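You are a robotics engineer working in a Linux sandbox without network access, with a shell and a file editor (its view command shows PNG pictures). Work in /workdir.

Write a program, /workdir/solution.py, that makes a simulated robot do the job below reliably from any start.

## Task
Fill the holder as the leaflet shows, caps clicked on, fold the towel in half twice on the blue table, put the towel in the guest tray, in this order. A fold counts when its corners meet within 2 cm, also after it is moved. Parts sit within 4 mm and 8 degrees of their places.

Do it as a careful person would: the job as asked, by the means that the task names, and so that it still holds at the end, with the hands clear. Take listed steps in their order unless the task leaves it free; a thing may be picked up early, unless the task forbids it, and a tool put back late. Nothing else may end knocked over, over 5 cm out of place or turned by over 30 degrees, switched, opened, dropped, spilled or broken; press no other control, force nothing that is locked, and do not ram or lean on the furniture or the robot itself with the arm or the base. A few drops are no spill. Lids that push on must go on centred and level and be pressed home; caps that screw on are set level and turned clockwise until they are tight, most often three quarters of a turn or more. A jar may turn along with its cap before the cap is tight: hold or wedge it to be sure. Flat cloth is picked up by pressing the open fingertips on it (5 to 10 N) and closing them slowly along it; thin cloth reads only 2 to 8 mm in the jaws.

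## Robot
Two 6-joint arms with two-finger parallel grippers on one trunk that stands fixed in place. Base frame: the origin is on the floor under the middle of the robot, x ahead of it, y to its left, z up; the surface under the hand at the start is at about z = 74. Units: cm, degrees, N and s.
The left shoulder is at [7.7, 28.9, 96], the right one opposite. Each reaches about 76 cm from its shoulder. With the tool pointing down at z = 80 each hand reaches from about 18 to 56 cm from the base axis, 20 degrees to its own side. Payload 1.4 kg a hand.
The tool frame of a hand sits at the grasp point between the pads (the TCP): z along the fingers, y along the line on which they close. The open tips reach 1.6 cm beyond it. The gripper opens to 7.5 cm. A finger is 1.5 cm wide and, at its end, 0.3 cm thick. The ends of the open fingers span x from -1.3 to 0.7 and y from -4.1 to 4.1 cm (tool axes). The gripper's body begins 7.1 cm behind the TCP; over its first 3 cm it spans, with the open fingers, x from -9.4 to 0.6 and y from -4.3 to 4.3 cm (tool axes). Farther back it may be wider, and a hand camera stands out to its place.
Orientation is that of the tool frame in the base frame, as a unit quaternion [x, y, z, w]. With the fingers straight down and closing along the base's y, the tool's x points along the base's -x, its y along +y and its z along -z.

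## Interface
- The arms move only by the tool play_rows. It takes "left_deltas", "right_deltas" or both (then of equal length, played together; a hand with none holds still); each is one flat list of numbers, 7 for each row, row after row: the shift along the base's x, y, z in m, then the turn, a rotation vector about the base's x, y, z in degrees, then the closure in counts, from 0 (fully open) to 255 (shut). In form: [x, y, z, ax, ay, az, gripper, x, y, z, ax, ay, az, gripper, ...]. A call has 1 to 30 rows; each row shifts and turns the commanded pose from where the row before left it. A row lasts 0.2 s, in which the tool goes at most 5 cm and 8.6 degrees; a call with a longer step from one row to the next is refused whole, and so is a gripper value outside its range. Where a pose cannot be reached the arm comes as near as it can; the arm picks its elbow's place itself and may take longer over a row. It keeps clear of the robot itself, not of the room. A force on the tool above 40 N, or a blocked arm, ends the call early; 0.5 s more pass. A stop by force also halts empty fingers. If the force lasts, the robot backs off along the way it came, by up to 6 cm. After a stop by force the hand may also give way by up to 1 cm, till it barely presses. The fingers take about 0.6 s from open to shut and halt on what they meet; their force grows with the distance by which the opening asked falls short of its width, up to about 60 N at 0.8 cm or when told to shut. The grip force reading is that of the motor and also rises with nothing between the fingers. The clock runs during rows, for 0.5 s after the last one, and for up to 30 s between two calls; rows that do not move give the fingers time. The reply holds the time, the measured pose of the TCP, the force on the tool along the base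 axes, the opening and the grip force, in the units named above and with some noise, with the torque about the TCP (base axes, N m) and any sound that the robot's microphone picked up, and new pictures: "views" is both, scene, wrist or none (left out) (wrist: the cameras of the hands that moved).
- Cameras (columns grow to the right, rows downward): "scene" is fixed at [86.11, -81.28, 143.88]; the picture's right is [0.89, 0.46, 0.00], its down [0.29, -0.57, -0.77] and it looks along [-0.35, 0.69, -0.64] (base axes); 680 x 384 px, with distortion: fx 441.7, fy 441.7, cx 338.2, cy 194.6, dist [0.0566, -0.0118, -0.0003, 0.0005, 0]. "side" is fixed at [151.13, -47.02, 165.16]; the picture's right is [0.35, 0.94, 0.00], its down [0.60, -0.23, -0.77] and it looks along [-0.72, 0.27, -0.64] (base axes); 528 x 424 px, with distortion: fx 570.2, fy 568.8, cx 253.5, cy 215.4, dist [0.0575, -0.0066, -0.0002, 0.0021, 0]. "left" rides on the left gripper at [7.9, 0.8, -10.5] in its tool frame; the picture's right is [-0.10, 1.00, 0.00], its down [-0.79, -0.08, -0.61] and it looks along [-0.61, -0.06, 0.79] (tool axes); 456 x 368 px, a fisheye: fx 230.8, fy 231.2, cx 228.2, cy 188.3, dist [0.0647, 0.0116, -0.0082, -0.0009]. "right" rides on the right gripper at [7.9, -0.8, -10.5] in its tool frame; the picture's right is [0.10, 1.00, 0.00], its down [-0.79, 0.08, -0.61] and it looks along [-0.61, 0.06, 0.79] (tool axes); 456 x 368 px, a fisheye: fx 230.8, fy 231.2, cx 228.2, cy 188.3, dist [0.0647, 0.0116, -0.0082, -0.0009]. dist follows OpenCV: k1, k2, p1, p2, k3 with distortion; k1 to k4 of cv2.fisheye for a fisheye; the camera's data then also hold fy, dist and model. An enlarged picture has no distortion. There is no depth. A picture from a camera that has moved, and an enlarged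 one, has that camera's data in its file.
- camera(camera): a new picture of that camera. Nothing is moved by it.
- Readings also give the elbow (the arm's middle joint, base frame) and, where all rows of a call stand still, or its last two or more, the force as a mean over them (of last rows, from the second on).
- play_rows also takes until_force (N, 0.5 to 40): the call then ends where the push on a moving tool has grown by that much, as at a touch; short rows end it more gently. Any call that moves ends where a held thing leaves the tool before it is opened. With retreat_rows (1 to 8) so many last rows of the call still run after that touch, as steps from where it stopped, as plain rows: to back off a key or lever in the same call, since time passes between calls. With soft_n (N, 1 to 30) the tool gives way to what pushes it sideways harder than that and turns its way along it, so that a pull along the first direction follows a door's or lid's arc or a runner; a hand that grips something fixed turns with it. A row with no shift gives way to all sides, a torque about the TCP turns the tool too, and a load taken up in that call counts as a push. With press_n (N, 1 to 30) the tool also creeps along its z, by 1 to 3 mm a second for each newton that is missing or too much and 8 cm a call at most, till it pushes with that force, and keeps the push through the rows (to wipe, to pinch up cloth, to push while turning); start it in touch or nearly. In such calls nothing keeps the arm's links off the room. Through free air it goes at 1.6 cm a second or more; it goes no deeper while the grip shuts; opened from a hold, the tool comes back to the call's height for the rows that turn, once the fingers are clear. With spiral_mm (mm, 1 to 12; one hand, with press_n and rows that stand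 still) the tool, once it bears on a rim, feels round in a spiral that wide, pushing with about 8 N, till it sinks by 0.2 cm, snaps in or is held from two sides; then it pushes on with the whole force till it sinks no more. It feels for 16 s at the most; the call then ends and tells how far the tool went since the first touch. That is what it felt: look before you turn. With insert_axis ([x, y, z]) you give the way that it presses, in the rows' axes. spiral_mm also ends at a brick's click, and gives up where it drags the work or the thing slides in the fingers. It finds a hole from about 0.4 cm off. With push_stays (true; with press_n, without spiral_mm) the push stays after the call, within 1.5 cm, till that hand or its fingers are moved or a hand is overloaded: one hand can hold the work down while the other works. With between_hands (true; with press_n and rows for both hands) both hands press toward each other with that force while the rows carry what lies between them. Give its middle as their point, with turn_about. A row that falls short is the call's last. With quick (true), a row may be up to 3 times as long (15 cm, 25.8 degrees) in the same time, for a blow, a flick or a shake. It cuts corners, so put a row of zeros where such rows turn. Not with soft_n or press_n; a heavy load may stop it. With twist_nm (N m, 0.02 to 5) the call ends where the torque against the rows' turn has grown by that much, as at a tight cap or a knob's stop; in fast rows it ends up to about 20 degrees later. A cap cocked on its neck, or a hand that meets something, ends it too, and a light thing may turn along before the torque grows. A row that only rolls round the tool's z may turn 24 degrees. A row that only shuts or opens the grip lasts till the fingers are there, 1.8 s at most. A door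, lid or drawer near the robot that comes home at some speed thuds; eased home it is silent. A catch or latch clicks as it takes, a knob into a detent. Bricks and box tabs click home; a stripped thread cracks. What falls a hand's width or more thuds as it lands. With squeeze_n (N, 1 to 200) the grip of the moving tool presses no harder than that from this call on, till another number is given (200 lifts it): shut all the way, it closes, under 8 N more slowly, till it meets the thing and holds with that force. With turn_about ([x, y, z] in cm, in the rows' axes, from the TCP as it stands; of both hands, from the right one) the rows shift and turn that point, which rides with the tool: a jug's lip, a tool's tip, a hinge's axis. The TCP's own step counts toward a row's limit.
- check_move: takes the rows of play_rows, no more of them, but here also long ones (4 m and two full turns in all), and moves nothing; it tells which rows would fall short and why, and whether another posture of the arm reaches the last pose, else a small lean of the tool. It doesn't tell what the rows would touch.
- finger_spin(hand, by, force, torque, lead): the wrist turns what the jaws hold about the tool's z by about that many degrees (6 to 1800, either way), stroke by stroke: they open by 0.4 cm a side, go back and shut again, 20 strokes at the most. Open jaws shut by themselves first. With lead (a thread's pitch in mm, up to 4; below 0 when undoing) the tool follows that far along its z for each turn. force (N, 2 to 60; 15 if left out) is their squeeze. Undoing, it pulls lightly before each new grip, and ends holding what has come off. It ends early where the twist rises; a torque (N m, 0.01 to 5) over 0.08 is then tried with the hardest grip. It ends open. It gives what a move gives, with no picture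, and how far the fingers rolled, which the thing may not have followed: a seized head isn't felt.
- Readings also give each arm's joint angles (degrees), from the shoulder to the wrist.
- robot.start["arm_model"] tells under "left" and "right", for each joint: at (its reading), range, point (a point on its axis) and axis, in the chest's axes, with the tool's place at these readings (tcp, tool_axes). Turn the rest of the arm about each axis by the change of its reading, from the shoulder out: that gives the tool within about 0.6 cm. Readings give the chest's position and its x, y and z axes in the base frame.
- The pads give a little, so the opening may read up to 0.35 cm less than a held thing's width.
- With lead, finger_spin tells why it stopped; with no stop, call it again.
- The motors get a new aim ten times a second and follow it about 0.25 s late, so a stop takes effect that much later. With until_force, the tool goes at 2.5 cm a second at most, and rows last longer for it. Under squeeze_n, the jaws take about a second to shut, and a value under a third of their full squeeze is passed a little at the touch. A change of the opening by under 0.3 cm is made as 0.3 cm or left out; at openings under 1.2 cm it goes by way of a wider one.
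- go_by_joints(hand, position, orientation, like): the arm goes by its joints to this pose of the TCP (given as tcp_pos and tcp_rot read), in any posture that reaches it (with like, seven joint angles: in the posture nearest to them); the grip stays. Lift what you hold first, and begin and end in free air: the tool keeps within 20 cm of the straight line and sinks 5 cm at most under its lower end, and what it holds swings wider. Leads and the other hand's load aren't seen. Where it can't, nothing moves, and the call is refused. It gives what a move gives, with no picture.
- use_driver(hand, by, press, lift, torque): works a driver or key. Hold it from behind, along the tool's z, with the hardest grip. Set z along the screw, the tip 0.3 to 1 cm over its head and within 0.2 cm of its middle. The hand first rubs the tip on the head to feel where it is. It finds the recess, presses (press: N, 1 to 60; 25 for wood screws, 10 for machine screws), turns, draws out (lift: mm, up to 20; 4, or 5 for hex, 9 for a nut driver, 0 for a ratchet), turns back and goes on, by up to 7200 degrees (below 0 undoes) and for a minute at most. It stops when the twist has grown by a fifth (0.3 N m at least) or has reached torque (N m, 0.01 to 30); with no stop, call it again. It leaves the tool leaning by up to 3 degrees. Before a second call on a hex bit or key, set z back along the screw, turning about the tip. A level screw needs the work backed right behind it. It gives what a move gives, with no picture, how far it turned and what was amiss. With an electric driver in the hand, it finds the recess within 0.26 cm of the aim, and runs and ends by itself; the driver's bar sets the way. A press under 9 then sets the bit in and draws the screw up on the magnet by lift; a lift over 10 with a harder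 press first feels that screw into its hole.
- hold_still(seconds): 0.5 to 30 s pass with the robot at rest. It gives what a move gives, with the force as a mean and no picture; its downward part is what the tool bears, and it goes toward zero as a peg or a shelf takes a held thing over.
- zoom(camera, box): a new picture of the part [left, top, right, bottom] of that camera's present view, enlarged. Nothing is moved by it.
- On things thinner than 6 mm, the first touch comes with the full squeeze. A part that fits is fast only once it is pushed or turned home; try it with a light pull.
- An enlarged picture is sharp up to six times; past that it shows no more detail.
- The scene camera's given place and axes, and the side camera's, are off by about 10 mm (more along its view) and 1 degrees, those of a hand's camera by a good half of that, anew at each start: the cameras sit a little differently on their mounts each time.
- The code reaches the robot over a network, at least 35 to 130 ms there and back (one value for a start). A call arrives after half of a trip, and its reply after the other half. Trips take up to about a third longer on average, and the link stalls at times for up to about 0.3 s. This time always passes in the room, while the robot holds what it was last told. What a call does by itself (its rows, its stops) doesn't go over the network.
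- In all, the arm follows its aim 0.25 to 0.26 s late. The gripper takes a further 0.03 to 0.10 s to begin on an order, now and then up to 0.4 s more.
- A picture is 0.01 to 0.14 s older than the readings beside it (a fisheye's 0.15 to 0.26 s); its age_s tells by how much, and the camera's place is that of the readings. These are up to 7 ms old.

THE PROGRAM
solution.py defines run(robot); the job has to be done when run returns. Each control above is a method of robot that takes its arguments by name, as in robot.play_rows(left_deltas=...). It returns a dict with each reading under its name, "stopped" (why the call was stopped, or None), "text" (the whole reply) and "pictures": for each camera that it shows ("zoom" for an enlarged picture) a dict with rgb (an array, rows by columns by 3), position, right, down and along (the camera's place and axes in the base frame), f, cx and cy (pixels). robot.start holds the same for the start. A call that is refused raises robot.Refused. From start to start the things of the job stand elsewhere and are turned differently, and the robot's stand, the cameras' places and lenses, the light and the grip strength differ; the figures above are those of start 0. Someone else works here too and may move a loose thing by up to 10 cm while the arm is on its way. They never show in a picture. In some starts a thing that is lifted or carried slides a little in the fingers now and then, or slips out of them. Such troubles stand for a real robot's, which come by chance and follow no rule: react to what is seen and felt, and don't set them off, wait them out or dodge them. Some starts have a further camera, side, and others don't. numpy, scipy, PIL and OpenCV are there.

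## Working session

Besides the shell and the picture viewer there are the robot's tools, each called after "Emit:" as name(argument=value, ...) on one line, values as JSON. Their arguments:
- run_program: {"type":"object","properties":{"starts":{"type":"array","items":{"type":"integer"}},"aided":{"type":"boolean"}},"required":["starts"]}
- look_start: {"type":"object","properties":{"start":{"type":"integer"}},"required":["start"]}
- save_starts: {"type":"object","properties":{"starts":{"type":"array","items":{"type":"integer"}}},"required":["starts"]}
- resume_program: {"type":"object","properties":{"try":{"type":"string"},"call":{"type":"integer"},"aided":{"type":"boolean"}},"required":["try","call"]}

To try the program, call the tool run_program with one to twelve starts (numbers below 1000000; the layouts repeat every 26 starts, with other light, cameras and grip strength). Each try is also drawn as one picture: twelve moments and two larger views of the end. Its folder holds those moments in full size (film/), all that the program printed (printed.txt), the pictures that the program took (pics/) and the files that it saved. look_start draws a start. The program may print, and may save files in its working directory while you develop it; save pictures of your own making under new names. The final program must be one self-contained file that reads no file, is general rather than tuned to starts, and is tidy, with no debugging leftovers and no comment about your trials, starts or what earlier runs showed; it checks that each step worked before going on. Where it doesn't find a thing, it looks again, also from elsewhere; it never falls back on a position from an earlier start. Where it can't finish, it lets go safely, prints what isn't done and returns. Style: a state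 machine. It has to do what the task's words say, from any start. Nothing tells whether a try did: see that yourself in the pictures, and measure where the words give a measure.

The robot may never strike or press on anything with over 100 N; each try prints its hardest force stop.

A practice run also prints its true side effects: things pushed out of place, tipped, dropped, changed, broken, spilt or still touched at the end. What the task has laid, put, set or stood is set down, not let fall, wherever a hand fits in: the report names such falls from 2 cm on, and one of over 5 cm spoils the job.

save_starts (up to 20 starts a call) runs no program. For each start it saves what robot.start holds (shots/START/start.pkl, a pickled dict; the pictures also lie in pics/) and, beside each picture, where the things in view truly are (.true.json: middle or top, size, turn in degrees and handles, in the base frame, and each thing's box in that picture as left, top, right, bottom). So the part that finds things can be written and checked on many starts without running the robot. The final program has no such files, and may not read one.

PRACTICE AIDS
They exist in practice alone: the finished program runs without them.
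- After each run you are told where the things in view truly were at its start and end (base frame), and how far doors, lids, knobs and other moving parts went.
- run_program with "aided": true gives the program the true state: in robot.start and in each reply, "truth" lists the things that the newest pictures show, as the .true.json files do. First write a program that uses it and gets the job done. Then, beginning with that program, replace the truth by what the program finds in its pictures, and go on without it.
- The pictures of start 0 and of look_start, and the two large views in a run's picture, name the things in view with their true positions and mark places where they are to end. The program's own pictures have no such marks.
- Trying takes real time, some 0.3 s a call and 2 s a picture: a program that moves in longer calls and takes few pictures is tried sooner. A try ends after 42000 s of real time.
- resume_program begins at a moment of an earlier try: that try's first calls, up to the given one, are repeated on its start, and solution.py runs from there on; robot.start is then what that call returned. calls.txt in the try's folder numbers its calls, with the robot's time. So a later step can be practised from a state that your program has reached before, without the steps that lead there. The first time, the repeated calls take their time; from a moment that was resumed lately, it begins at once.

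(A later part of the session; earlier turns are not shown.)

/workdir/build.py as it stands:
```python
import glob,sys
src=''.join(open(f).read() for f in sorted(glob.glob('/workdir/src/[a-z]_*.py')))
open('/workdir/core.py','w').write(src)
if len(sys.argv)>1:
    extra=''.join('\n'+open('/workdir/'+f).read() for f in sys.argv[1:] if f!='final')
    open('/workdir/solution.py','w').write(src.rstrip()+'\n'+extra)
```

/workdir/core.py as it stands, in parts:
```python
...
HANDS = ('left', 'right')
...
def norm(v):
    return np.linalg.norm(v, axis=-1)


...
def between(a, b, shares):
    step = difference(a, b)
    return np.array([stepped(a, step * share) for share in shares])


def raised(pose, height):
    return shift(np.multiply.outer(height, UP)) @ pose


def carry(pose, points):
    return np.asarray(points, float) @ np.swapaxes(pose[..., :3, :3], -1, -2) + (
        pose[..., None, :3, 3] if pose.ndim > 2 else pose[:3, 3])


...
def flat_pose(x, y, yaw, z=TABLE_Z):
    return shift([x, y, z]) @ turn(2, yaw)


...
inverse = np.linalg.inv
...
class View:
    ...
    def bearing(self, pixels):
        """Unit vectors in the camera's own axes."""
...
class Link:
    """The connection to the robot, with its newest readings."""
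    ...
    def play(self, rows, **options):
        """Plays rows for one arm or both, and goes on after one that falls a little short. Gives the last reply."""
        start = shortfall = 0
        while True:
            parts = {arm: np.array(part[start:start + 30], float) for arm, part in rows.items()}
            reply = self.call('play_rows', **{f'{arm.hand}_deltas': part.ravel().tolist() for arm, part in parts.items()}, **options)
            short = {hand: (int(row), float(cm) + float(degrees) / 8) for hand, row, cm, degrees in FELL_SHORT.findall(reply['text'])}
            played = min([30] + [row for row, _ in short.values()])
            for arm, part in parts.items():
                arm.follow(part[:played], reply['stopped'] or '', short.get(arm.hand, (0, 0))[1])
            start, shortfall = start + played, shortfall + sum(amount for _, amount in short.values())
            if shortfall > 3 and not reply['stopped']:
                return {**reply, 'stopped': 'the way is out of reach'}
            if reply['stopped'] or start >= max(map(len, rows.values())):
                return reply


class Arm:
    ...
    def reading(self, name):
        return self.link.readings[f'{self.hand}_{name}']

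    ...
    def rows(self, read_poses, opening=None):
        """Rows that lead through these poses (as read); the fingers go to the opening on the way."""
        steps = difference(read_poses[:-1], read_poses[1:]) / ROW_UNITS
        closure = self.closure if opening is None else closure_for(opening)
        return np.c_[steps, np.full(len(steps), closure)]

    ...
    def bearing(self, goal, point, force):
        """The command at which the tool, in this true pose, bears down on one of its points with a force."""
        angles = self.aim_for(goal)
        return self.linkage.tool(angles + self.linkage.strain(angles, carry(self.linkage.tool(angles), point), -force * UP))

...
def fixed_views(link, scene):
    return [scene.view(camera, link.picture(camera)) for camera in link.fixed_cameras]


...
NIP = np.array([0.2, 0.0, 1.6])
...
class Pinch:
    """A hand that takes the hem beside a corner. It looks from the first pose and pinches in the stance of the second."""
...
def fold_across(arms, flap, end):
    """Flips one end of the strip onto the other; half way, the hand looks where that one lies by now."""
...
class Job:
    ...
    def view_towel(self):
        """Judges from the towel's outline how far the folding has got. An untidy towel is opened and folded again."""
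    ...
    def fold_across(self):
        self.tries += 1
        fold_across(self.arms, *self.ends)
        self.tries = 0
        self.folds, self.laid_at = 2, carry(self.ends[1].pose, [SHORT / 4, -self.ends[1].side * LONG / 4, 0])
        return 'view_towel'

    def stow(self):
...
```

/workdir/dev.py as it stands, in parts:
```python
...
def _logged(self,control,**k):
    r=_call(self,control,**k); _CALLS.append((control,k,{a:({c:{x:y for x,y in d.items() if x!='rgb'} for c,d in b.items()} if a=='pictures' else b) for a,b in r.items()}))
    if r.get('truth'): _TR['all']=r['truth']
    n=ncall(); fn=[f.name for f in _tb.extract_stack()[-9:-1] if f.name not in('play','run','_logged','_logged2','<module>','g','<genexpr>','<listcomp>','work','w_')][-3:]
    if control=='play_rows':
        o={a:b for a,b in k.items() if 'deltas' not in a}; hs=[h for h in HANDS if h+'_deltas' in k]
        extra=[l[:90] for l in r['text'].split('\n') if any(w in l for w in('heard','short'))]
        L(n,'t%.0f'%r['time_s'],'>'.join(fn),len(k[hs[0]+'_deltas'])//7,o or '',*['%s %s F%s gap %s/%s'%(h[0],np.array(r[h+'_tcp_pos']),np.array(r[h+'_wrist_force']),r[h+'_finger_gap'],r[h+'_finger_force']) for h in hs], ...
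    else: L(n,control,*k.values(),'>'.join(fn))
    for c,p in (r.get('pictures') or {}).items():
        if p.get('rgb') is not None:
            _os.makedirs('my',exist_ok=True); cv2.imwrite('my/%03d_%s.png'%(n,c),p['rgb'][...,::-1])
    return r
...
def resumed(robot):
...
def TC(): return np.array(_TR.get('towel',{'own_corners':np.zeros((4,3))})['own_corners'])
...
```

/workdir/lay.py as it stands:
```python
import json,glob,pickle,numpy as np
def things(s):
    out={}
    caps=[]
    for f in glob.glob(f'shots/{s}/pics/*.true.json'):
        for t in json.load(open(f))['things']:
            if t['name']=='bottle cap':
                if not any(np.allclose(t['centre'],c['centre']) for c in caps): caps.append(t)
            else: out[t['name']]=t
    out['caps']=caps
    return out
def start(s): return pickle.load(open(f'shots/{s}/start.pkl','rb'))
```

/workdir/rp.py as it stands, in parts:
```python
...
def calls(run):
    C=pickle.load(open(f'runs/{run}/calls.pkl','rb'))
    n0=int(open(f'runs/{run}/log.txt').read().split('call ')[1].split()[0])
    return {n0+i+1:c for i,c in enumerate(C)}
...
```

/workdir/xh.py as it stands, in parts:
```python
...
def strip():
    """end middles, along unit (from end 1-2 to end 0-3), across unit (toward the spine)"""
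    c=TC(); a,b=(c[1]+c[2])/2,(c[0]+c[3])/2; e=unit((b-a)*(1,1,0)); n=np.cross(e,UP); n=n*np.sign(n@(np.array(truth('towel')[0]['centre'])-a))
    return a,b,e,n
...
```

```bash
cd /workdir && cat x4.py; cat q33.py; cat rp.py; sed -n 300,320p src/j_job.py; sed -n 1,32p src/e_arm.py
```

```text
def main(robot):
    global STACK_GRIP,LIFT_STACK,LAY_STACK
    job,state=resumed(robot)
    lines=open('/workdir/variants.txt').read().strip().split('\n'); mine=[l for l in lines if l.startswith(str(_START))][0]; lines.remove(mine)
    open('/workdir/variants.txt','w').write('\n'.join(lines)+'\n')
    v=dict(along=5,op=7,lean=26,press=7,clear=1.0,rest=.43,floor=-.3,chunk=0,lift=0,end=1.6,rows=15); mod=eval('dict(%s)'%mine[4:]); v.update(mod); L('  ## VARIANT',mod)
    g=STACK_GRIP=EdgeGrip(4,v['along'],v['op'],v['lean'],v['press'],v['clear'],v['floor'],v['rows']); g.gaps=np.linspace(v['op'],v['end'],v['rows'])
    leans=np.minimum(np.degrees(np.arcsin((v['rest']*4/(g.gaps+.3)).clip(0,1))),v['lean']); g.lean=v.get('carry',26); g.start[1,3]=g.lean
    g.outer_finger=stroke(g.along,g.gaps-g.hem+v.get('drag',0)*(v['op']-g.gaps),v['floor']+v['lift']*((g.hem-1.5-g.gaps)/2).clip(0,1),leans,0)
    LIFT_STACK,LAY_STACK=carry_strokes(g); exec(v.get('code',''),globals())
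    global release
    rel=release
    def release(arms,opening=3.0,ways_out=None):
        fr=_sys._getframe(1).f_locals; arm,P,side=arms[0],fr['poses'][-1],fr['side']; F=flat_pose(0,0,azimuth(P[:3,1])-90)[:3,:3]
        at=lambda rows:[shift(F@(np.array(r)*(1,side,1)))@P for r in rows]
        if 'back' in v: sweep({arm:at(v['back'])},1)
        if 'peel' in v:
            G=np.linspace(1.1,v['peel'],11); y=P[:3,1]*side; Q=[shift((g-1.1)/2*y*(v.get('k',1),v.get('k',1),-1))@P for g in G]
            arm.link.play({arm:arm.rows(np.concatenate([[arm.command],arm.linkage.tool(arm.aim_for(np.array(Q[:1]+Q)))]),np.r_[G[1:],G[-1],G[-1]])}); v['open']=v['peel']
        rel(arms,v.get('open',4.0),[at(v['out'])] if 'out' in v else None)
    LAY_STACK[:,3]=np.linspace(35,v.get('down',26),8); LAY_STACK[-1,2]=v.get('h',1.3)
    play=Link.play
    def chunked(self,rows,**k):
        (arm,R),=list(rows.items())[:1]
        if not (v['chunk'] and _sys._getframe(1).f_code.co_name=='take_hold' and len(R)>10): return play(self,rows,**k)
        for i in range(0,len(R),v['chunk']):
            r=play(self,{arm:R[i:i+v['chunk']]}); L('    ## closing',arm.gap,nip_of(arm),TC().tolist())
            cv2.imwrite('z%04d.png'%ncall(),self.call('zoom',camera=arm.hand,box=[118,110,338,290])['pictures']['zoom']['rgb'][...,::-1])
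            if r['stopped']: break
        return r
    Link.play=chunked
    job.stow(); arm=min(job.arms,key=lambda a:norm(place(a.pose)-place(job.scene.tray))); fixed_views(job.link,job.scene)
    c0=np.array([t for t in robot.start['truth'] if 'towel' in t['name']][0]['own_corners']); o=np.argsort(c0[:,2]); c=TC()[o]; side=job.ends[1].side
    G=flat_pose(*c[0,:2],job.open_side); q=carry(inverse(G),c)*(1,side,1)
    if (place(job.scene.tray)-c[0])@G[:3,0]<0: q[:,:2]*=-1
    print('sum %.1f worst %.1f'%(q[1,1]+q[2,1]-q[3,1],norm((q-np.roll(q,1,0))[:,:2]).max()),mod,'b,c,d',*q[1:].round(1),[l.split()[9] for l in open('log.txt') if 'nip_hem' in l])
from rp import *
job,state,n=snap('080_start220',619)[:3]; C=calls('080_start220'); arm=job.arms[1]
job.link.readings.update(C[626][2]); P=arm.read_pose
for k in (627,628):
    for row in np.reshape(C[k][1]['right_deltas'],(-1,7)):
        P=stepped(P,row[:6]*ROW_UNITS); a=arm.linkage.solve(P)[0]; c,r=arm.balls(a,3,as_read=True); g=body_gap(c)-r; i=g.argmin()
        print(k+1,place(P).round(1),a.round(0),i,c[i].round(1),round(g[i],1))
"""offline replay helpers"""
import pickle,glob,os,sys
import core
from core import *
import lay
np.set_printoptions(precision=2,suppress=True,linewidth=200,legacy='1.25')
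class Un(pickle.Unpickler):
    def find_class(self,m,n): return getattr(core,n) if hasattr(core,n) and 'numpy' not in m and m!='builtins' else super().find_class(m,n)
def snap(run,n): return Un(open(f'runs/{run}/snap/{n:03d}.pkl','rb')).load()[0]
def calls(run):
    C=pickle.load(open(f'runs/{run}/calls.pkl','rb'))
    n0=int(open(f'runs/{run}/log.txt').read().split('call ')[1].split()[0])
    return {n0+i+1:c for i,c in enumerate(C)}
def picture(run,C,n):
    (cam,p),=C[n][2]['pictures'].items(); p=dict(p); p['rgb']=cv2.imread(f'runs/{run}/my/{n:03d}_{cam}.png')[...,::-1].copy(); return cam,p
def start(run):
    f=f'runs/{run}/start.pkl'
    return pickle.load(open(f,'rb')) if os.path.exists(f) else lay.start(int(run.split('start')[1]))
class Fake:
    class Refused(Exception): pass
    def __init__(s,run): s.start=start(run)
def draw(view,pts,col=(255,0,0),img=None,z=2):
    if img is None: img=cv2.resize(np.clip(view.image,0,255).astype(np.uint8),None,fx=z,fy=z,interpolation=cv2.INTER_CUBIC)
    for p in view.project(np.reshape(pts,(-1,3))):
        if np.isfinite(p).all() and abs(p).max()<5000: cv2.circle(img,tuple(np.round((p+.5)*z-.5).astype(int).tolist()),1,col,-1)
    return img
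def show(imgs,cols=3,f='v/a.png'):
    h=max(i.shape[0] for i in imgs); w=max(i.shape[1] for i in imgs); rows=-(-len(imgs)//cols)
    M=np.zeros((rows*h,min(cols,len(imgs))*w,3),np.uint8)
    for k,i in enumerate(imgs): M[k//cols*h:k//cols*h+i.shape[0],k%cols*w:k%cols*w+i.shape[1]]=i
    cv2.imwrite(f,M[...,::-1])
COL=np.array([(0,200,0),(255,128,0),(0,0,255),(255,100,170),(150,60,220),(255,255,255),(70,100,140),(230,200,30),(120,70,30),(150,150,150),(0,0,0),(60,0,0)],np.uint8)
def survey_views(run,job,last=30):
    S=start(run); C=calls(run); cal=job.scene.calibration; cnt={}; out=[]
    for cam,p in list(S['pictures'].items())+[picture(run,C,n) for n in C if n<=last and C[n][0]=='camera']:
        v=View(p,job.scene.blues.get(cam)); v.camera=cam; v.shot=cnt[cam]=cnt.get(cam,-1)+1; cal.aim(v); out.append(v)
    return out
def top(v,c,z,r=24,cell=.2):
    ax=np.arange(-r,r,cell); P=grid(ax+c[0],ax+c[1],[z]).reshape(len(ax),len(ax),3)[::-1,::-1]
    return v.sample(v.image,v.project(P)).astype(np.uint8).copy(),COL[v.label_at(P)]
Job.left=property(lambda j:j.arms[0],lambda j,v:0); Job.right=property(lambda j:j.arms[1],lambda j,v:0)
def _take_in(a,p):
    a.link.picture=lambda c:p
    try: return Arm.look(a)
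    finally: del a.link.picture
Arm.take_in=_take_in
                print(f'The {arm.hand} arm stays where it is: {trouble}.')

    STATES = ('survey', 'choose', 'search', 'pick', 'put', 'recover', 'replan', 'shift_towel', 'inspect', 'view_towel',
              'shake_out', 'spread_out', 'fold_lengthwise', 'fold_across', 'stow', 'finish', 'give_up')

    def work(self, state):
        """Runs the states, each of which names the next one."""
        while state in self.STATES:
            try:
                state = getattr(self, state)()
            except Trouble as trouble:
                print(f'Setback in {state}: {trouble}.')
                self.troubles += 1
                state = 'recover' if self.troubles < (10 if self.scene.sought else 25) else 'give_up'


def run(robot):
    Job(robot).work('survey')
# ---------------------------------------------------------------------------------------------
# Arms: shapes, routes and moves in true (calibrated) poses
# ---------------------------------------------------------------------------------------------

FULL_OPENING = 7.5
CEILING = TABLE_Z + 8.8
ROW_UNITS = np.array([100, 100, 100, 1, 1, 1])
# Degrees by which each joint's command must turn to take up the play that friction leaves.
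PLAY = np.array([0.35, 0.7, 0.7, 0.7, 0.6, 0.6])
FELL_SHORT = re.compile(r'(left|right) hand out of reach\D*(\d+).*?short by ([\d.]+) cm and ([\d.]+) degrees')


def hand_balls(opening, side):
    """Balls (x, y, z, radius in tool axes) that fill the fingers, the gripper's body and the camera."""
    balls = [(8.6, 0.75 * side, -12, 1.6)] + [(x, 0, -12.2, 0.8) for x in (0, 2, 4, 6)]
    balls += [(-4.4, 0, z, 3.0) for z in (-11, -14, -17)]
    balls += [(x, y, -7.9, 1.4) for x in (-8.4, -5.8, -3.2, -0.7) for y in (-2.8, 0, 2.8)]
    for z, back in ((1.3, -0.5), (0.4, -1.4), (-0.7, -2.3), (-2, -3.2), (-3.6, -4.6), (-5.4, -8.6)):
        radius = max(0.3, 0.17 + 0.13 * (1.6 - z))
        for x in np.linspace(0.65 - radius, back + radius, int((0.65 - back) / 1.6) + 2):
            balls += [(x, sign * (opening / 2 + radius), z, radius) for sign in (-1, 1)]
    return np.array(balls, float)


def closure_for(opening):
    return 255 * (1 - opening / FULL_OPENING)


def eased(count):
    """Shares of a way for so many rows, gentle at both ends."""
    share = np.arange(count + 1) / count
    return share + 0.6 * share * (1 - share) * (2 * share - 1)
```

```bash
cd /workdir && cat > q34.py <<'E'
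from rp import *
import re
for run in sorted(glob.glob('runs/0[78][09]_*')):
    run=run[5:]
    try: C=calls(run)
    except Exception as e: continue
    for n,(c,k,r) in C.items():
        if c=='play_rows' and r['stopped'] and 'force on the tool' in r['stopped']:
            h=[x for x in HANDS if x+'_deltas' in k]; R=np.reshape(k[h[0]+'_deltas'],(-1,7))
            if len(R) in(9,16) and R[-1,6]>254:
                p=C[n-1][2]
                print(run,n,len(R),re.sub(r'\s+',' ',r['stopped'])[11:230],'| before F',p[h[0]+'_wrist_force'])
E
python q34.py | cut -c1-330 | head -30
```

```text
070_start168 353 16 row 14 (right hand): the force on the tool passed its limit at 44 N (the readings are from after the stop); the commanded pose is now the measured one | before F [0.8, 0.5, 6.2]
079_start194 620 9 row 8 (right hand): the force on the tool passed its limit at 40 N (the readings are from after the stop); the commanded pose is now the measured one | before F [-2.2, 0.4, 12.7]
079_start204 634 16 row 15 (right hand): the force on the tool passed its limit at 40 N (the readings are from after the stop); the commanded pose is now the measured one | before F [0.5, -1.5, 14.1]
079_start206 293 9 row 7 (left hand): the force on the tool passed its limit at 66 N (the readings are from after the stop); the commanded pose is now the measured one | before F [0.1, -0.4, 11.3]
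079_start215 331 9 row 8 (right hand): the force on the tool passed its limit at 40 N (the readings are from after the stop); the commanded pose is now the measured one | before F [0.2, 0.0, 7.9]
079_start215 418 9 row 8 (left hand): the force on the tool passed its limit at 40 N (the readings are from after the stop); the commanded pose is now the measured one | before F [-1.0, -0.3, 10.1]
079_start216 417 9 row 8 (right hand): the force on the tool passed its limit at 40 N (the readings are from after the stop); the commanded pose is now the measured one | before F [-1.9, -0.3, 8.6]
080_start218 369 16 row 15 (right hand): the force on the tool passed its limit at 40 N (the readings are from after the stop); the commanded pose is now the measured one | before F [-0.8, 0.2, 12.8]
080_start222 339 9 row 8 (left hand): the force on the tool passed its limit at 56 N (the readings are from after the stop); the commanded pose is now the measured one | before F [-1.3, 0.5, 12.4]
080_start222 368 16 row 15 (right hand): the force on the tool passed its limit at 40 N (the readings are from after the stop); the commanded pose is now the measured one | before F [-1.7, -1.2, 13.6]
080_start222 598 16 row 16 (right hand): the force on the tool passed its limit at 40 N (the readings are from after the stop); the commanded pose is now the measured one | before F [-3.0, 0.6, 15.9]
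080_start222 799 9 row 8 (left hand): the force on the tool passed its limit at 55 N (the readings are from after the stop); the commanded pose is now the measured one | before F [-1.5, -1.3, 11.7]
080_start232 421 9 row 8 (right hand): the force on the tool passed its limit at 40 N (the readings are from after the stop); the commanded pose is now the measured one | before F [-0.9, 1.4, 8.2]
080_start241 341 9 row 8 (left hand): the force on the tool passed its limit at 40 N (the readings are from after the stop); the commanded pose is now the measured one | before F [-1.7, -0.9, 9.8]
080_start241 688 9 row 8 (left hand): the force on the tool passed its limit at 40 N (the readings are from after the stop); the commanded pose is now the measured one | before F [-1.6, 0.0, 9.9]
080_start242 485 16 row 16 (right hand): the force on the tool passed its limit at 40 N (the readings are from after the stop); the commanded pose is now the measured one | before F [1.2, -0.6, 10.3]
```

```bash
cd /workdir && ls runs/080_start222/snap | tr '\n' ' ' | cut -c1-900; echo; ./lw 080_start222 326 385 210; cat st.py
```

```text
000.pkl 030.pkl 039.pkl 052.pkl 061.pkl 072.pkl 081.pkl 092.pkl 101.pkl 112.pkl 121.pkl 132.pkl 141.pkl 156.pkl 165.pkl 180.pkl 189.pkl 202.pkl 211.pkl 224.pkl 234.pkl 238.pkl 248.pkl 255.pkl 278.pkl 293.pkl 324.pkl 333.pkl 353.pkl 357.pkl 385.pkl 392.pkl 398.pkl 409.pkl 416.pkl 438.pkl 446.pkl 475.pkl 486.pkl 512.pkl 525.pkl 555.pkl 564.pkl 583.pkl 588.pkl 615.pkl 622.pkl 628.pkl 639.pkl 646.pkl 667.pkl 680.pkl 701.pkl 713.pkl 741.pkl 754.pkl 784.pkl 793.pkl 813.pkl 819.pkl 845.pkl 852.pkl look295.pkl look299.pkl look323.pkl look324.pkl look335.pkl look344.pkl look353.pkl look364.pkl look527.pkl look531.pkl look554.pkl look555.pkl look566.pkl look574.pkl look583.pkl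 look594.pkl look715.pkl look719.pkl look756.pkl look760.pkl look783.pkl look784.pkl look795.pkl look804.pkl look813.pkl look825.pkl 

326 t505 look_at>travel 7  l [34.54 13.8  90.47] F[ 0.9 -0.7 -0.4] gap 7.49/0.1 
327 camera left _look2>look>picture
328 t507 look_at>travel 7  l [38.54 13.26 99.44] F[-0.6  0.7  0.2] gap 7.49/0.0 
329 camera left _look2>look>picture
330 t509 look_at>travel 6  l [31.17 25.83 91.01] F[ 0.5 -1.1  0.7] gap 7.49/0.1 
331 camera left _look2>look>picture
332 t511 look_at>travel 4  l [41.46 23.75 91.06] F[ 1.5  0.  -0.7] gap 7.49/0.2 
333 camera left _look2>look>picture
  ## view area 506 views 4 -> fold_across [[44.3, -8.3, 74.9], [25.3, 25.5, 74.6], [25.6, 26.4, 74.4], [44.4, -8.5, 74.3]] open 0.52 d03,12 0.2 0.9 01,23 38.8 39.6 02,13 39.4 39.0
  ## box [13.  40.5 12.5] tray -61.7
== fold_across call 333 real 926
334 t516 hover>travel 19  l [27.87 27.29 85.42] F[0.3 0.2 1. ] gap 4.98/0.0 
335 camera left _look2>look>picture
      sight_corner ## left score 0.98 moved [ 0.1 -0.1  0. ] {1: [-0.5, -0.3, 0.6], 2: [0.2, 0.4, 0.4]} 
336 t517 take_hold>hover>line 4  l [30.6  28.18 79.56] F[0.  1.2 0.2] gap 4.98/0.1 
337 t518 take_hold>hover>approach 4  l [30.76 28.2  77.39] F[0.3 0.3 0.8] gap 4.98/0.1 
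338 t520 fold_across>take_hold>take_hold 6 {'squeeze_n': 200} l [30.78 28.18 75.67] F[-1.3  0.5 12.4] gap 4.98/0.1 
339 t522 fold_across>take_hold>take_hold 9  l [30.96 28.49 75.67] F[0.2 0.2 2.7] gap 0.73/50.0 stopped in row 8 (left hand): the force on the tool passed its limit at 56 
340 t523 fold_across>take_hold>take_hold 1  l [30.97 28.48 75.68] F[0.  0.5 3. ] gap 0.73/49.8 
      nip_hem ## op 5.0 left calls 7 gap 0.73 49.8 stray [-0. -0.] nip [ 6.9 -1.5  0.7] tilt 13 side 1 {1: [1.5, 2.3, 1.0], 2: [2.2, 2.4, 0.3]}
341 zoom side [205, 149, 268, 212] fold_across>sweep>film
342 t527 fold_across>sweep>sweep 17  l [43.51  5.35 86.71] F[-3.   1.5 -0.9] gap 0.69/47.4 
343 zoom side [192, 171, 286, 265] fold_across>sweep>film
344 camera left _look2>look>picture
      sight_corner ## left score 1.01 moved [-1.6  3.   1. ] {0: [0.0, -0.5, 0.9], 3: [-0.1, -0.5, 0.3]} 
345 t529 fold_across>sweep>sweep 5  l [44.13  3.44 80.72] F[ 0.6 -0.2  0. ] gap 0.66/46.9 
346 zoom side [198, 189, 279, 270] fold_across>sweep>film
347 t530 fold_across>sweep>sweep 3  l [44.85  2.84 78.88] F[-0.9 -0.1  0.4] gap 0.66/46.6 
348 zoom side [201, 194, 279, 272] fold_across>sweep>film
      laid ## left nip [ 6.2 -6.2  3.3] lean -8 {0: [0.0, -0.5, 0.9], 3: [-0.1, -0.5, 0.3]}
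349 t532 fold_across>release>release 6  l [44.99  2.72 78.81] F[ 0.9 -0.5 -0.2] gap 3.04/0.1 
350 t534 release>sweep>sweep 6  l [46.03  0.67 82.56] F[-0.9  0.  -0.2] gap 3.04/0.1 
351 zoom side [197, 191, 284, 278] release>sweep>film
352 t536 release>rise>line 4  l [45.96  0.79 85.73] F[ 1.2 -0.9  0. ] gap 3.04/0.0 
  ## released [[43.0, -6.0, 74.9], [42.6, -6.0, 76.2], [41.8, -4.6, 76.5], [42.9, -6.1, 74.3]] open 0.27 d03,12 0.1 1.6 01,23 0.4 1.9 02,13 1.8 0.3
      release 
353 camera left _look2>look>picture
      after ## {0: [0.0, -0.5, 0.9], 1: [-0.3, -0.7, 2.2], 2: [-0.3, -2.3, 2.5], 3: [-0.1, -0.5, 0.3]}
== view_towel call 353 real 1015
354 t537 look_at>travel 4  l [43.41  5.62 90.75] F[-2.6  0.  -1.6] gap 7.49/0.0 
355 camera left _look2>look>picture
356 t539 look_at>travel 4  l [36.5  -0.53 99.67] F[-0.1 -0.5 -0.1] gap 7.49/0.1 
357 camera left _look2>look>picture
  ## view area 256 views 2 -> stow [[43.0, -6.0, 74.9], [42.6, -6.0, 76.2], [41.8, -4.6, 76.5], [42.9, -6.1, 74.3]] open 0.27 d03,12 0.1 1.6 01,23 0.4 1.9 02,13 1.8 0.3
  ## box [13.5 20.4 12.3] tray -45.9
== stow call 357 real 1019
358 t544 park>travel 22  l [ 19.35  49.24 100.25] F[ 0.5  0.4 -0.2] gap 7.49/0.1 
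359 t548 look_at>travel 16  r [ 55.14 -25.04  94.67] F[-1.8  0.1  0.3] gap 7.46/0.1 
360 camera right _look2>look>picture
361 camera side look_at_tray>fixed_views>picture
362 camera scene look_at_tray>fixed_views>picture
363 t552 hover>travel 11  r [44.74 -4.39 85.93] F[ 0.5 -0.1  0.5] gap 7.46/0.2 
364 camera right _look2>look>picture
      sight_corner ## right score 0.94 moved [-1.6 -0.3 -4. ] {0: [1.7, -0.4, 0.9], 1: [1.3, -0.6, 2.2], 2: [1.2, -2.2, 2.5], 3: [1.6, -0.4, 0.3]} 
365 t553 take_hold>hover>line 4  r [43.8  -2.82 80.1 ] F[ 0.3 -0.6  1.4] gap 7.46/0.1 
366 t554 take_hold>hover>approach 4  r [43.65 -2.69 77.89] F[-0.5 -0.2  0.4] gap 7.46/0.1 
367 t556 take_stack>take_hold>take_hold 6 {'squeeze_n': 200} r [43.74 -2.84 75.99] F[-1.7 -1.2 13.6] gap 7.46/0.0 
368 t560 take_stack>take_hold>take_hold 16  r [44.01 -2.24 76.64] F[ 0.4  0.5 -0.4] gap 1.32/50.2 stopped in row 15 (right hand): the force on the tool passed its limit at 4
369 t561 take_stack>take_hold>take_hold 1  r [44.07 -2.32 76.65] F[0.  0.3 1.8] gap 1.29/55.3 
      nip_hem ## op 7.4 right calls 7 gap 1.29 55.3 stray [0.1 0.3] nip [ 5.7 -3.3  0.9] tilt 36 side -1 {0: [2.3, -2.9, 1.5], 1: [2.4, -1.9, 2.1], 2: [2.4, -1.9, 5.3], 3: [2.7, -2.5, 0.3]}
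370 zoom side [199, 206, 270, 277] take_stack>sweep>film
371 t564 take_stack>sweep>sweep 13  r [37.53 11.71 97.93] F[-0.7 -1.6 -1.3] gap 1.25/55.2 
372 zoom side [176, 128, 291, 243] take_stack>sweep>film
373 t571 lay_stack>sweep>sweep 28  r [ 79.79 -18.88  95.02] F[-3.  -0.8 -0.6] gap 1.22/53.0 
374 zoom side [266, 227, 401, 362] lay_stack>sweep>film
375 camera right _look2>look>picture
376 camera side lay_stack>fixed_views>picture
377 camera scene lay_stack>fixed_views>picture
378 t576 lay_stack>sweep>sweep 20  r [ 66.86 -29.92  77.54] F[-1.4  1.   2.4] gap 1.19/49.6 
379 zoom side [223, 290, 310, 377] lay_stack>sweep>film
380 t578 lay_stack>release>release 6  r [ 66.25 -30.18  76.87] F[-0.7  0.8  1.1] gap 3.96/0.0 
381 t580 release>rise>line 9  r [ 65.55 -30.64  84.78] F[0.3 0.4 0.1] gap 3.96/0.1 
  ## released [[61.9, -31.4, 75.6], [62.0, -31.6, 77.4], [62.5, -30.4, 77.2], [62.1, -31.3, 75.0]] open 0.26 d03,12 0.2 1.3 01,23 0.2 1.0 02,13 1.2 0.3
      release 
382 t581 lay_stack>pat_down>grip 1  r [ 65.52 -30.56  84.85] F[ 0.  -0.3  0.4] gap 1.16/0.2 
383 t587 pat_down>sweep>sweep 24  r [ 62.48 -29.18  80.19] F[ 0.3  0.3 -0.9] gap 1.16/0.1 
384 zoom side [205, 276, 299, 369] pat_down>sweep>film
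385 t588 pat_down>rise>line 3  r [ 61.83 -29.79  84.53] F[-0.1  0.3 -1.6] gap 1.16/0.1 
  ## patted [[61.9, -31.3, 75.3], [62.0, -31.5, 76.6], [62.5, -30.4, 76.8], [62.1, -31.3, 74.8]] open 0.26 d03,12 0.2 1.2 01,23 0.2 1.0 02,13 1.1 0.2
      pat_down 
== view_towel call 385 real 1190
"""corner statistics of folds: st.py RUN..."""
from rp import *
import re
def main(run):
    lines=open(f'runs/{run}/log.txt').read().split('\n'); st=None; order=None; prev=None
    for l in lines:
        if l.startswith('=='): st=l.split()[1]; n=int(l.split()[3])
        if '## view area' in l or '## released' in l: c=np.array(eval(re.search(r'\[\[.*?\]\]',l).group()))
        if l.startswith('== fold_across'):
            job=snap(run,n); flap,end=job.ends
            if prev is None and 'c' not in dir(): c=np.array([t for t in start(run)['truth'] if 'towel' in t['name']][0]['own_corners'])
            d=norm((c-end.point)[:,:2]); i=np.argsort(d); e=sorted(i[:2],key=lambda k:c[k,2]); f=sorted(i[2:],key=lambda k:-c[k,2]); order=e+f
            h=azimuth(c[f].mean(0)-c[e].mean(0))+90*end.side; F=flat_pose(*c[e[0],:2],h); side=end.side
            loc=lambda c,F:(carry(inverse(F),c[order])*(1,side,1))
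            q=loc(c,F); print('\n'+run[-7:],n,'1:',q[1,:2].round(1),(q[2]-q[3])[:2].round(1),'len %.1f'%-q[3,1],end=' ')
        if '## released' in l and order and st=='fold_across': print('2:',*loc(c,F).round(1),end=' ')
        if l.startswith('== view_towel') and prev=='stow' and order:
            job=snap(run,n); G=flat_pose(*c[order[0],:2],job.open_side); q=loc(c,G); 
            if (place(job.scene.tray)-c[order[0]])@G[:3,0]<0: q[:,:2]*=-1
            print('3:',*q[1:].round(1),end=' ')
        if l.startswith('=='): prev=st
for a in sys.argv[1:]:
    for r in sorted(glob.glob(f'runs/{a}*')): main(r[5:])
print()
```

```bash
cd /workdir && echo "080_start222/snap/333.pkl:333" >> resume.txt && cat > x6.py <<'E'
V=dict(sq=200,tail=(0,0),ease=1,hard=0)
def _pressing(self):
    arm, grip = self.arm, self.grip
    touch = arm.bearing(self.poses[0], NIP, 0)
    poses = np.array([arm.bearing(pose, NIP, grip.press) for pose in self.poses])
    last = arm.bearing(raised(self.poses[-1],V.get('up',0)), NIP, grip.press*V['ease'])
    down = np.r_[between(arm.command, touch, [0, 0.4, 0.75, 1]), between(touch, poses[0], [0, 0.5, 1])]
    return arm.rows(down), arm.rows(np.r_[poses, [last]*len(V['tail'])], np.r_[grip.gaps[1:], V['tail']])
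Pinch.pressing=_pressing
_play=Link.play
def _play2(self,rows,**k):
    if 'squeeze_n' in k: k['squeeze_n']=V['sq']
    c0=TC(); r=_play(self,rows,**k)
    if _sys._getframe(1).f_code.co_name=='take_hold' and not k:
        if V['hard']: _play(self,{a:[[0,0,0,0,0,0,255]] for a in rows},squeeze_n=200)
        fixed_views(self,next(iter(rows)).scene); a=next(iter(rows))
        print('closed',(r['stopped'] or '')[11:75],a.gap,a.reading('finger_force'),a.reading('wrist_force'),'moved',norm((TC()-c0)[:,:2]).round(1))
    return r
Link.play=_play2
def offsets(tag,G,side,o):
    q=carry(inverse(G),TC()[o])*(1,side,1)
    print(tag,'worst %.1f'%norm((q-np.roll(q,1,0))[:,:2]).max(),'b,c,d',*(q[1:]-q[0]*(1,1,0)).round(1))
def main(robot):
    job,state=resumed(robot)
    lines=open('/workdir/variants.txt').read().strip().split('\n'); mine=[l for l in lines if l.startswith(str(_START))][0]; lines.remove(mine)
    open('/workdir/variants.txt','w').write('\n'.join(lines)+'\n')
    V.update(eval('dict(%s)'%mine[4:])); print(mine); exec(V.get('code',''),globals())
    fixed_views(job.link,job.scene); c=TC(); flap,end=job.ends
    i=np.argsort(norm((c-end.point)[:,:2])); o=sorted(i[:2],key=lambda k:c[k,2])+sorted(i[2:],key=lambda k:-c[k,2])
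    job.fold_across(); print('far end moved',norm(TC()[o[0]]-c[o[0]]).round(1)); r=job.view_towel(); offsets('2 '+r,job.ends[1].pose,job.ends[1].side,o)
    if r!='stow': return
    job.stow(); fixed_views(job.link,job.scene); offsets('3',flat_pose(0,0,job.open_side),job.ends[1].side,o)
E
cat > variants.txt <<'E'
222 
222 sq=25
222 tail=(1.25,0.9,0.55,0.2,0,0)
222 ease=0,up=0.3,tail=(1.6,1.6,0,0)
222 sq=12
E
rm -f FILM; python build.py dev.py x6.py
```

```text
(no output)
```

Emit:
resume_program(try="080_start222", call=333, aided=true)

```text
start 222: the program ran to its end; ended at 580 s after 48 calls; force stops 1, the hardest at 43 N; side effects: none; picture: runs/083_start222/film.png
truly, at the start (base frame, cm): mini shampoo bottle middle [27.7, 39.6, 77.6], turned -158.0 degrees; mini hair oil bottle middle [48.3, 37.6, 77.6], turned -18.0 degrees; mini body wash bottle middle [41.7, 7.4, 77.6], turned -41.0 degrees; mini lotion bottle middle [32.0, 12.6, 77.6], turned -174.0 degrees; talc shaker middle [25.2, 16.3, 77.3], turned -10.0 degrees; bottle cap middle [46.6, 18.0, 74.8], turned 155.0 degrees; bottle cap middle [34.0, 34.0, 74.8], turned 42.0 degrees; bottle cap middle [55.6, 29.2, 74.8], turned -54.0 degrees; bottle cap middle [44.5, 12.4, 74.8], turned 121.0 degrees; towel middle [55.9, -8.3, 76.6], its own corners [[47.1, -3.5, 74.3], [54.9, -13.5, 74.3], [64.2, -21.2, 75.6], [52.9, 2.6, 74.3]], 24% lying open; blue table top [64.3, 12.0, 74.0], turned -45.0 degrees; tray top [74.2, -25.5, 74.5], turned -43.0 degrees; bottle holder middle [63.3, 11.0, 75.2], turned -45.0 degrees
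truly, at the end (base frame, cm): mini shampoo bottle middle [55.3, 18.9, 78.4], turned 122.0 degrees; mini hair oil bottle middle [59.4, 14.9, 78.4], turned -43.0 degrees; mini body wash bottle middle [63.4, 10.9, 78.4], turned -26.0 degrees; mini lotion bottle middle [67.4, 6.9, 78.4], turned -166.0 degrees; talc shaker middle [71.3, 3.0, 78.1], turned 63.0 degrees; bottle cap middle [55.3, 18.9, 81.9], turned 143.0 degrees; bottle cap middle [63.4, 10.9, 81.9], turned 0.0 degrees; bottle cap middle [67.4, 6.9, 81.9], turned -74.0 degrees; bottle cap middle [59.4, 14.9, 81.9], turned 130.0 degrees; towel middle [72.5, -26.9, 75.6], its own corners [[61.8, -30.9, 74.8], [61.3, -30.8, 76.0], [62.0, -29.6, 76.6], [62.3, -29.8, 74.8]], 27% lying open; blue table top [64.3, 12.0, 74.0], turned -45.0 degrees; tray top [74.2, -25.5, 74.5], turned -43.0 degrees; guest tray middle [74.2, -25.5, 75.4], turned -43.0 degrees; bottle holder middle [63.3, 11.0, 75.2], turned -45.0 degrees
222 
closed row 8 (left hand): the force on the tool passed its limit at 43  0.73 53.4 [-1.5, 0.8, 4.4] moved [2.1 2.8 2.5 2.2]
closed  0.73 52.8 [0.6, 1.8, 4.5] moved [0. 0. 0. 0.]
far end moved 2.2
2 stow worst 1.8 b,c,d [ 0.  -0.1  0.9] [-0.4 -0.2  2.3] [-0.4 -1.7  2.4]
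closed  1.19 56.8 [-2.2, -3.8, 14.7] moved [1.8 0.8 1.4 2.5]
3 worst 1.4 b,c,d [0.4 1.1 0.8] [-0.   1.4  2. ] [-0.4  0.1  2.6]
```

Emit:
resume_program(try="080_start222", call=333, aided=true)

```text
start 222: the program ran to its end; ended at 581 s after 51 calls; force stops 2, the hardest at 54 N; side effects: none; picture: runs/084_start222/film.png
truly, at the start (base frame, cm): mini shampoo bottle middle [27.7, 39.6, 77.6], turned -158.0 degrees; mini hair oil bottle middle [48.3, 37.6, 77.6], turned -18.0 degrees; mini body wash bottle middle [41.7, 7.4, 77.6], turned -41.0 degrees; mini lotion bottle middle [32.0, 12.6, 77.6], turned -174.0 degrees; talc shaker middle [25.2, 16.3, 77.3], turned -10.0 degrees; bottle cap middle [46.6, 18.0, 74.8], turned 155.0 degrees; bottle cap middle [34.0, 34.0, 74.8], turned 42.0 degrees; bottle cap middle [55.6, 29.2, 74.8], turned -54.0 degrees; bottle cap middle [44.5, 12.4, 74.8], turned 121.0 degrees; towel middle [55.9, -8.3, 76.6], its own corners [[47.1, -3.5, 74.3], [54.9, -13.5, 74.3], [64.2, -21.2, 75.6], [52.9, 2.6, 74.3]], 24% lying open; blue table top [64.3, 12.0, 74.0], turned -45.0 degrees; tray top [74.2, -25.5, 74.5], turned -43.0 degrees; bottle holder middle [63.3, 11.0, 75.2], turned -45.0 degrees
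truly, at the end (base frame, cm): mini shampoo bottle middle [55.3, 18.9, 78.4], turned 122.0 degrees; mini hair oil bottle middle [59.4, 14.9, 78.4], turned -43.0 degrees; mini body wash bottle middle [63.4, 10.9, 78.4], turned -26.0 degrees; mini lotion bottle middle [67.4, 6.9, 78.4], turned -166.0 degrees; talc shaker middle [71.3, 3.0, 78.1], turned 63.0 degrees; bottle cap middle [55.3, 18.9, 81.9], turned 143.0 degrees; bottle cap middle [63.4, 10.9, 81.9], turned 0.0 degrees; bottle cap middle [67.4, 6.9, 81.9], turned -74.0 degrees; bottle cap middle [59.4, 14.9, 81.9], turned 130.0 degrees; towel middle [73.5, -25.9, 75.7], its own corners [[62.9, -30.0, 75.0], [62.5, -30.5, 75.9], [63.1, -29.7, 76.9], [63.6, -29.0, 74.8]], 26% lying open; blue table top [64.3, 12.0, 74.0], turned -45.0 degrees; tray top [74.2, -25.5, 74.5], turned -43.0 degrees; guest tray middle [74.2, -25.5, 75.4], turned -43.0 degrees; bottle holder middle [63.3, 11.0, 75.2], turned -45.0 degrees
222 sq=25
closed row 8 (left hand): the force on the tool passed its limit at 54  0.96 21.0 [-0.4, 0.5, 1.9] moved [2.7 3.3 3.1 2.9]
closed  0.96 22.2 [-0.9, 0.1, 2.3] moved [0. 0. 0. 0.]
far end moved 2.9
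2 stow worst 1.3 b,c,d [ 0.1 -0.   0.9] [-0.1  0.1  2.2] [-0.1 -1.2  2.5]
closed row 15 (right hand): the force on the tool passed its limit at 4 1.35 14.6 [0.0, -1.0, 1.3] moved [1.3 1.9 3.5 1.2]
closed  1.25 22.3 [0.2, -0.7, 2.5] moved [0. 0. 0. 0.]
3 worst 1.2 b,c,d [0.2 1.2 1. ] [0.3 1.8 1.9] [0.1 0.9 2.9]
```

Emit:
resume_program(try="080_start222", call=333, aided=true)

```text
start 222: the program ran to its end; ended at 590 s after 48 calls; force stops 1, the hardest at 40 N; side effects: none; picture: runs/085_start222/film.png
truly, at the start (base frame, cm): mini shampoo bottle middle [27.7, 39.6, 77.6], turned -158.0 degrees; mini hair oil bottle middle [48.3, 37.6, 77.6], turned -18.0 degrees; mini body wash bottle middle [41.7, 7.4, 77.6], turned -41.0 degrees; mini lotion bottle middle [32.0, 12.6, 77.6], turned -174.0 degrees; talc shaker middle [25.2, 16.3, 77.3], turned -10.0 degrees; bottle cap middle [46.6, 18.0, 74.8], turned 155.0 degrees; bottle cap middle [34.0, 34.0, 74.8], turned 42.0 degrees; bottle cap middle [55.6, 29.2, 74.8], turned -54.0 degrees; bottle cap middle [44.5, 12.4, 74.8], turned 121.0 degrees; towel middle [55.9, -8.3, 76.6], its own corners [[47.1, -3.5, 74.3], [54.9, -13.5, 74.3], [64.2, -21.2, 75.6], [52.9, 2.6, 74.3]], 24% lying open; blue table top [64.3, 12.0, 74.0], turned -45.0 degrees; tray top [74.2, -25.5, 74.5], turned -43.0 degrees; bottle holder middle [63.3, 11.0, 75.2], turned -45.0 degrees
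truly, at the end (base frame, cm): mini shampoo bottle middle [55.3, 18.9, 78.4], turned 122.0 degrees; mini hair oil bottle middle [59.4, 14.9, 78.4], turned -43.0 degrees; mini body wash bottle middle [63.4, 10.9, 78.4], turned -26.0 degrees; mini lotion bottle middle [67.4, 6.9, 78.4], turned -166.0 degrees; talc shaker middle [71.3, 3.0, 78.1], turned 63.0 degrees; bottle cap middle [55.3, 18.9, 81.9], turned 143.0 degrees; bottle cap middle [63.4, 10.9, 81.9], turned 0.0 degrees; bottle cap middle [67.4, 6.9, 81.9], turned -74.0 degrees; bottle cap middle [59.4, 14.9, 81.9], turned 130.0 degrees; towel middle [72.8, -26.7, 75.6], its own corners [[62.3, -30.8, 74.8], [61.8, -31.1, 75.8], [62.6, -29.7, 76.7], [63.1, -29.7, 74.8]], 27% lying open; blue table top [64.3, 12.0, 74.0], turned -45.0 degrees; tray top [74.2, -25.5, 74.5], turned -43.0 degrees; guest tray middle [74.2, -25.5, 75.4], turned -43.0 degrees; bottle holder middle [63.3, 11.0, 75.2], turned -45.0 degrees
222 tail=(1.25,0.9,0.55,0.2,0,0)
closed row 6 (left hand): the force on the tool passed its limit at 40  1.85 0.2 [-0.2, 0.2, 1.3] moved [1.6 2.1 1.8 1.7]
closed  0.73 59.0 [-0.5, 1.1, 5.8] moved [0.5 0.9 0.8 0.4]
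far end moved 2.2
2 stow worst 1.7 b,c,d [0.  0.  0.9] [-0.5 -0.3  2.2] [-0.5 -1.6  2.4]
closed  1.19 51.6 [-2.3, -3.6, 14.4] moved [1.7 0.6 1.9 2.3]
3 worst 1.6 b,c,d [0.2 1.3 0.8] [0.  1.9 1.8] [-0.4  0.3  2.7]
```

Emit:
resume_program(try="080_start222", call=333, aided=true)

```text
start 222: the program ran to its end; ended at 556 s after 36 calls; force stops 0; side effects: guest towel is still touched; picture: runs/086_start222/film.png
truly, at the start (base frame, cm): mini shampoo bottle middle [27.7, 39.6, 77.6], turned -158.0 degrees; mini hair oil bottle middle [48.3, 37.6, 77.6], turned -18.0 degrees; mini body wash bottle middle [41.7, 7.4, 77.6], turned -41.0 degrees; mini lotion bottle middle [32.0, 12.6, 77.6], turned -174.0 degrees; talc shaker middle [25.2, 16.3, 77.3], turned -10.0 degrees; bottle cap middle [46.6, 18.0, 74.8], turned 155.0 degrees; bottle cap middle [34.0, 34.0, 74.8], turned 42.0 degrees; bottle cap middle [55.6, 29.2, 74.8], turned -54.0 degrees; bottle cap middle [44.5, 12.4, 74.8], turned 121.0 degrees; towel middle [55.9, -8.3, 76.6], its own corners [[47.1, -3.5, 74.3], [54.9, -13.5, 74.3], [64.2, -21.2, 75.6], [52.9, 2.6, 74.3]], 24% lying open; blue table top [64.3, 12.0, 74.0], turned -45.0 degrees; tray top [74.2, -25.5, 74.5], turned -43.0 degrees; bottle holder middle [63.3, 11.0, 75.2], turned -45.0 degrees
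truly, at the end (base frame, cm): mini shampoo bottle middle [55.3, 18.9, 78.4], turned 122.0 degrees; mini hair oil bottle middle [59.4, 14.9, 78.4], turned -43.0 degrees; mini body wash bottle middle [63.4, 10.9, 78.4], turned -26.0 degrees; mini lotion bottle middle [67.4, 6.9, 78.4], turned -166.0 degrees; talc shaker middle [71.3, 3.0, 78.1], turned 63.0 degrees; bottle cap middle [55.3, 18.9, 81.9], turned 143.0 degrees; bottle cap middle [63.4, 10.9, 81.9], turned 0.0 degrees; bottle cap middle [67.4, 6.9, 81.9], turned -74.0 degrees; bottle cap middle [59.4, 14.9, 81.9], turned 130.0 degrees; towel middle [43.9, 4.7, 75.1], its own corners [[43.4, -6.6, 74.9], [43.6, -6.5, 76.4], [42.8, -5.3, 76.4], [43.4, -6.7, 74.3]], 26% lying open; blue table top [64.3, 12.0, 74.0], turned -45.0 degrees; tray top [74.2, -25.5, 74.5], turned -43.0 degrees; bottle holder middle [63.3, 11.0, 75.2], turned -45.0 degrees; guest tray middle [74.2, -25.5, 75.4], turned -43.0 degrees
222 ease=0,up=0.3,tail=(1.6,1.6,0,0)
closed row 8 (left hand): the held thing left the tool; the commanded p 1.42 1.6 [-0.3, 0.4, 1.1] moved [1.8 2.3 2.  2. ]
closed  0.76 52.1 [-0.7, 1.2, 4.7] moved [0.  0.4 0.4 0. ]
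far end moved 2.0
2 stow worst 1.4 b,c,d [ 0.1 -0.1  0.9] [ 0.3 -0.1  2.3] [ 0.2 -1.4  2.5]
<run_path>.Trouble: play_rows was refused: row 15 steps farther than a row can; nothing moved
```

Emit:
resume_program(try="080_start222", call=333, aided=true)

```text
start 222: the program ran to its end; ended at 563 s after 36 calls; force stops 1, the hardest at 40 N; side effects: guest towel is still touched; picture: runs/087_start222/film.png
truly, at the start (base frame, cm): mini shampoo bottle middle [27.7, 39.6, 77.6], turned -158.0 degrees; mini hair oil bottle middle [48.3, 37.6, 77.6], turned -18.0 degrees; mini body wash bottle middle [41.7, 7.4, 77.6], turned -41.0 degrees; mini lotion bottle middle [32.0, 12.6, 77.6], turned -174.0 degrees; talc shaker middle [25.2, 16.3, 77.3], turned -10.0 degrees; bottle cap middle [46.6, 18.0, 74.8], turned 155.0 degrees; bottle cap middle [34.0, 34.0, 74.8], turned 42.0 degrees; bottle cap middle [55.6, 29.2, 74.8], turned -54.0 degrees; bottle cap middle [44.5, 12.4, 74.8], turned 121.0 degrees; towel middle [55.9, -8.3, 76.6], its own corners [[47.1, -3.5, 74.3], [54.9, -13.5, 74.3], [64.2, -21.2, 75.6], [52.9, 2.6, 74.3]], 24% lying open; blue table top [64.3, 12.0, 74.0], turned -45.0 degrees; tray top [74.2, -25.5, 74.5], turned -43.0 degrees; bottle holder middle [63.3, 11.0, 75.2], turned -45.0 degrees
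truly, at the end (base frame, cm): mini shampoo bottle middle [55.3, 18.9, 78.4], turned 122.0 degrees; mini hair oil bottle middle [59.4, 14.9, 78.4], turned -43.0 degrees; mini body wash bottle middle [63.4, 10.9, 78.4], turned -26.0 degrees; mini lotion bottle middle [67.4, 6.9, 78.4], turned -166.0 degrees; talc shaker middle [71.3, 3.0, 78.1], turned 63.0 degrees; bottle cap middle [55.3, 18.9, 81.9], turned 143.0 degrees; bottle cap middle [63.4, 10.9, 81.9], turned 0.0 degrees; bottle cap middle [67.4, 6.9, 81.9], turned -74.0 degrees; bottle cap middle [59.4, 14.9, 81.9], turned 130.0 degrees; towel middle [44.2, 3.7, 75.2], its own corners [[44.1, -5.6, 75.6], [44.0, -5.6, 77.5], [43.8, -4.8, 77.1], [43.8, -5.2, 74.9]], 26% lying open; blue table top [64.3, 12.0, 74.0], turned -45.0 degrees; tray top [74.2, -25.5, 74.5], turned -43.0 degrees; bottle holder middle [63.3, 11.0, 75.2], turned -45.0 degrees; guest tray middle [74.2, -25.5, 75.4], turned -43.0 degrees
222 sq=12
closed  1.35 9.1 [-11.0, 12.0, 33.3] moved [1.5 1.8 1.8 1.6]
far end moved 1.6
2 stow worst 4.0 b,c,d [ 0.1 -0.1  0.9] [-0.1 -2.7  2.4] [ 0.2 -4.   2.5]
closed  1.58 9.3 [-2.2, -9.3, 18.3] moved [0.9 3.4 3.8 0.4]
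<run_path>.Trouble: the hands stopped: stopped in row 4 (right hand): the force on the tool passed its limit at 40 N (the readings are from after the stop); the commanded pose is now the measured one
```

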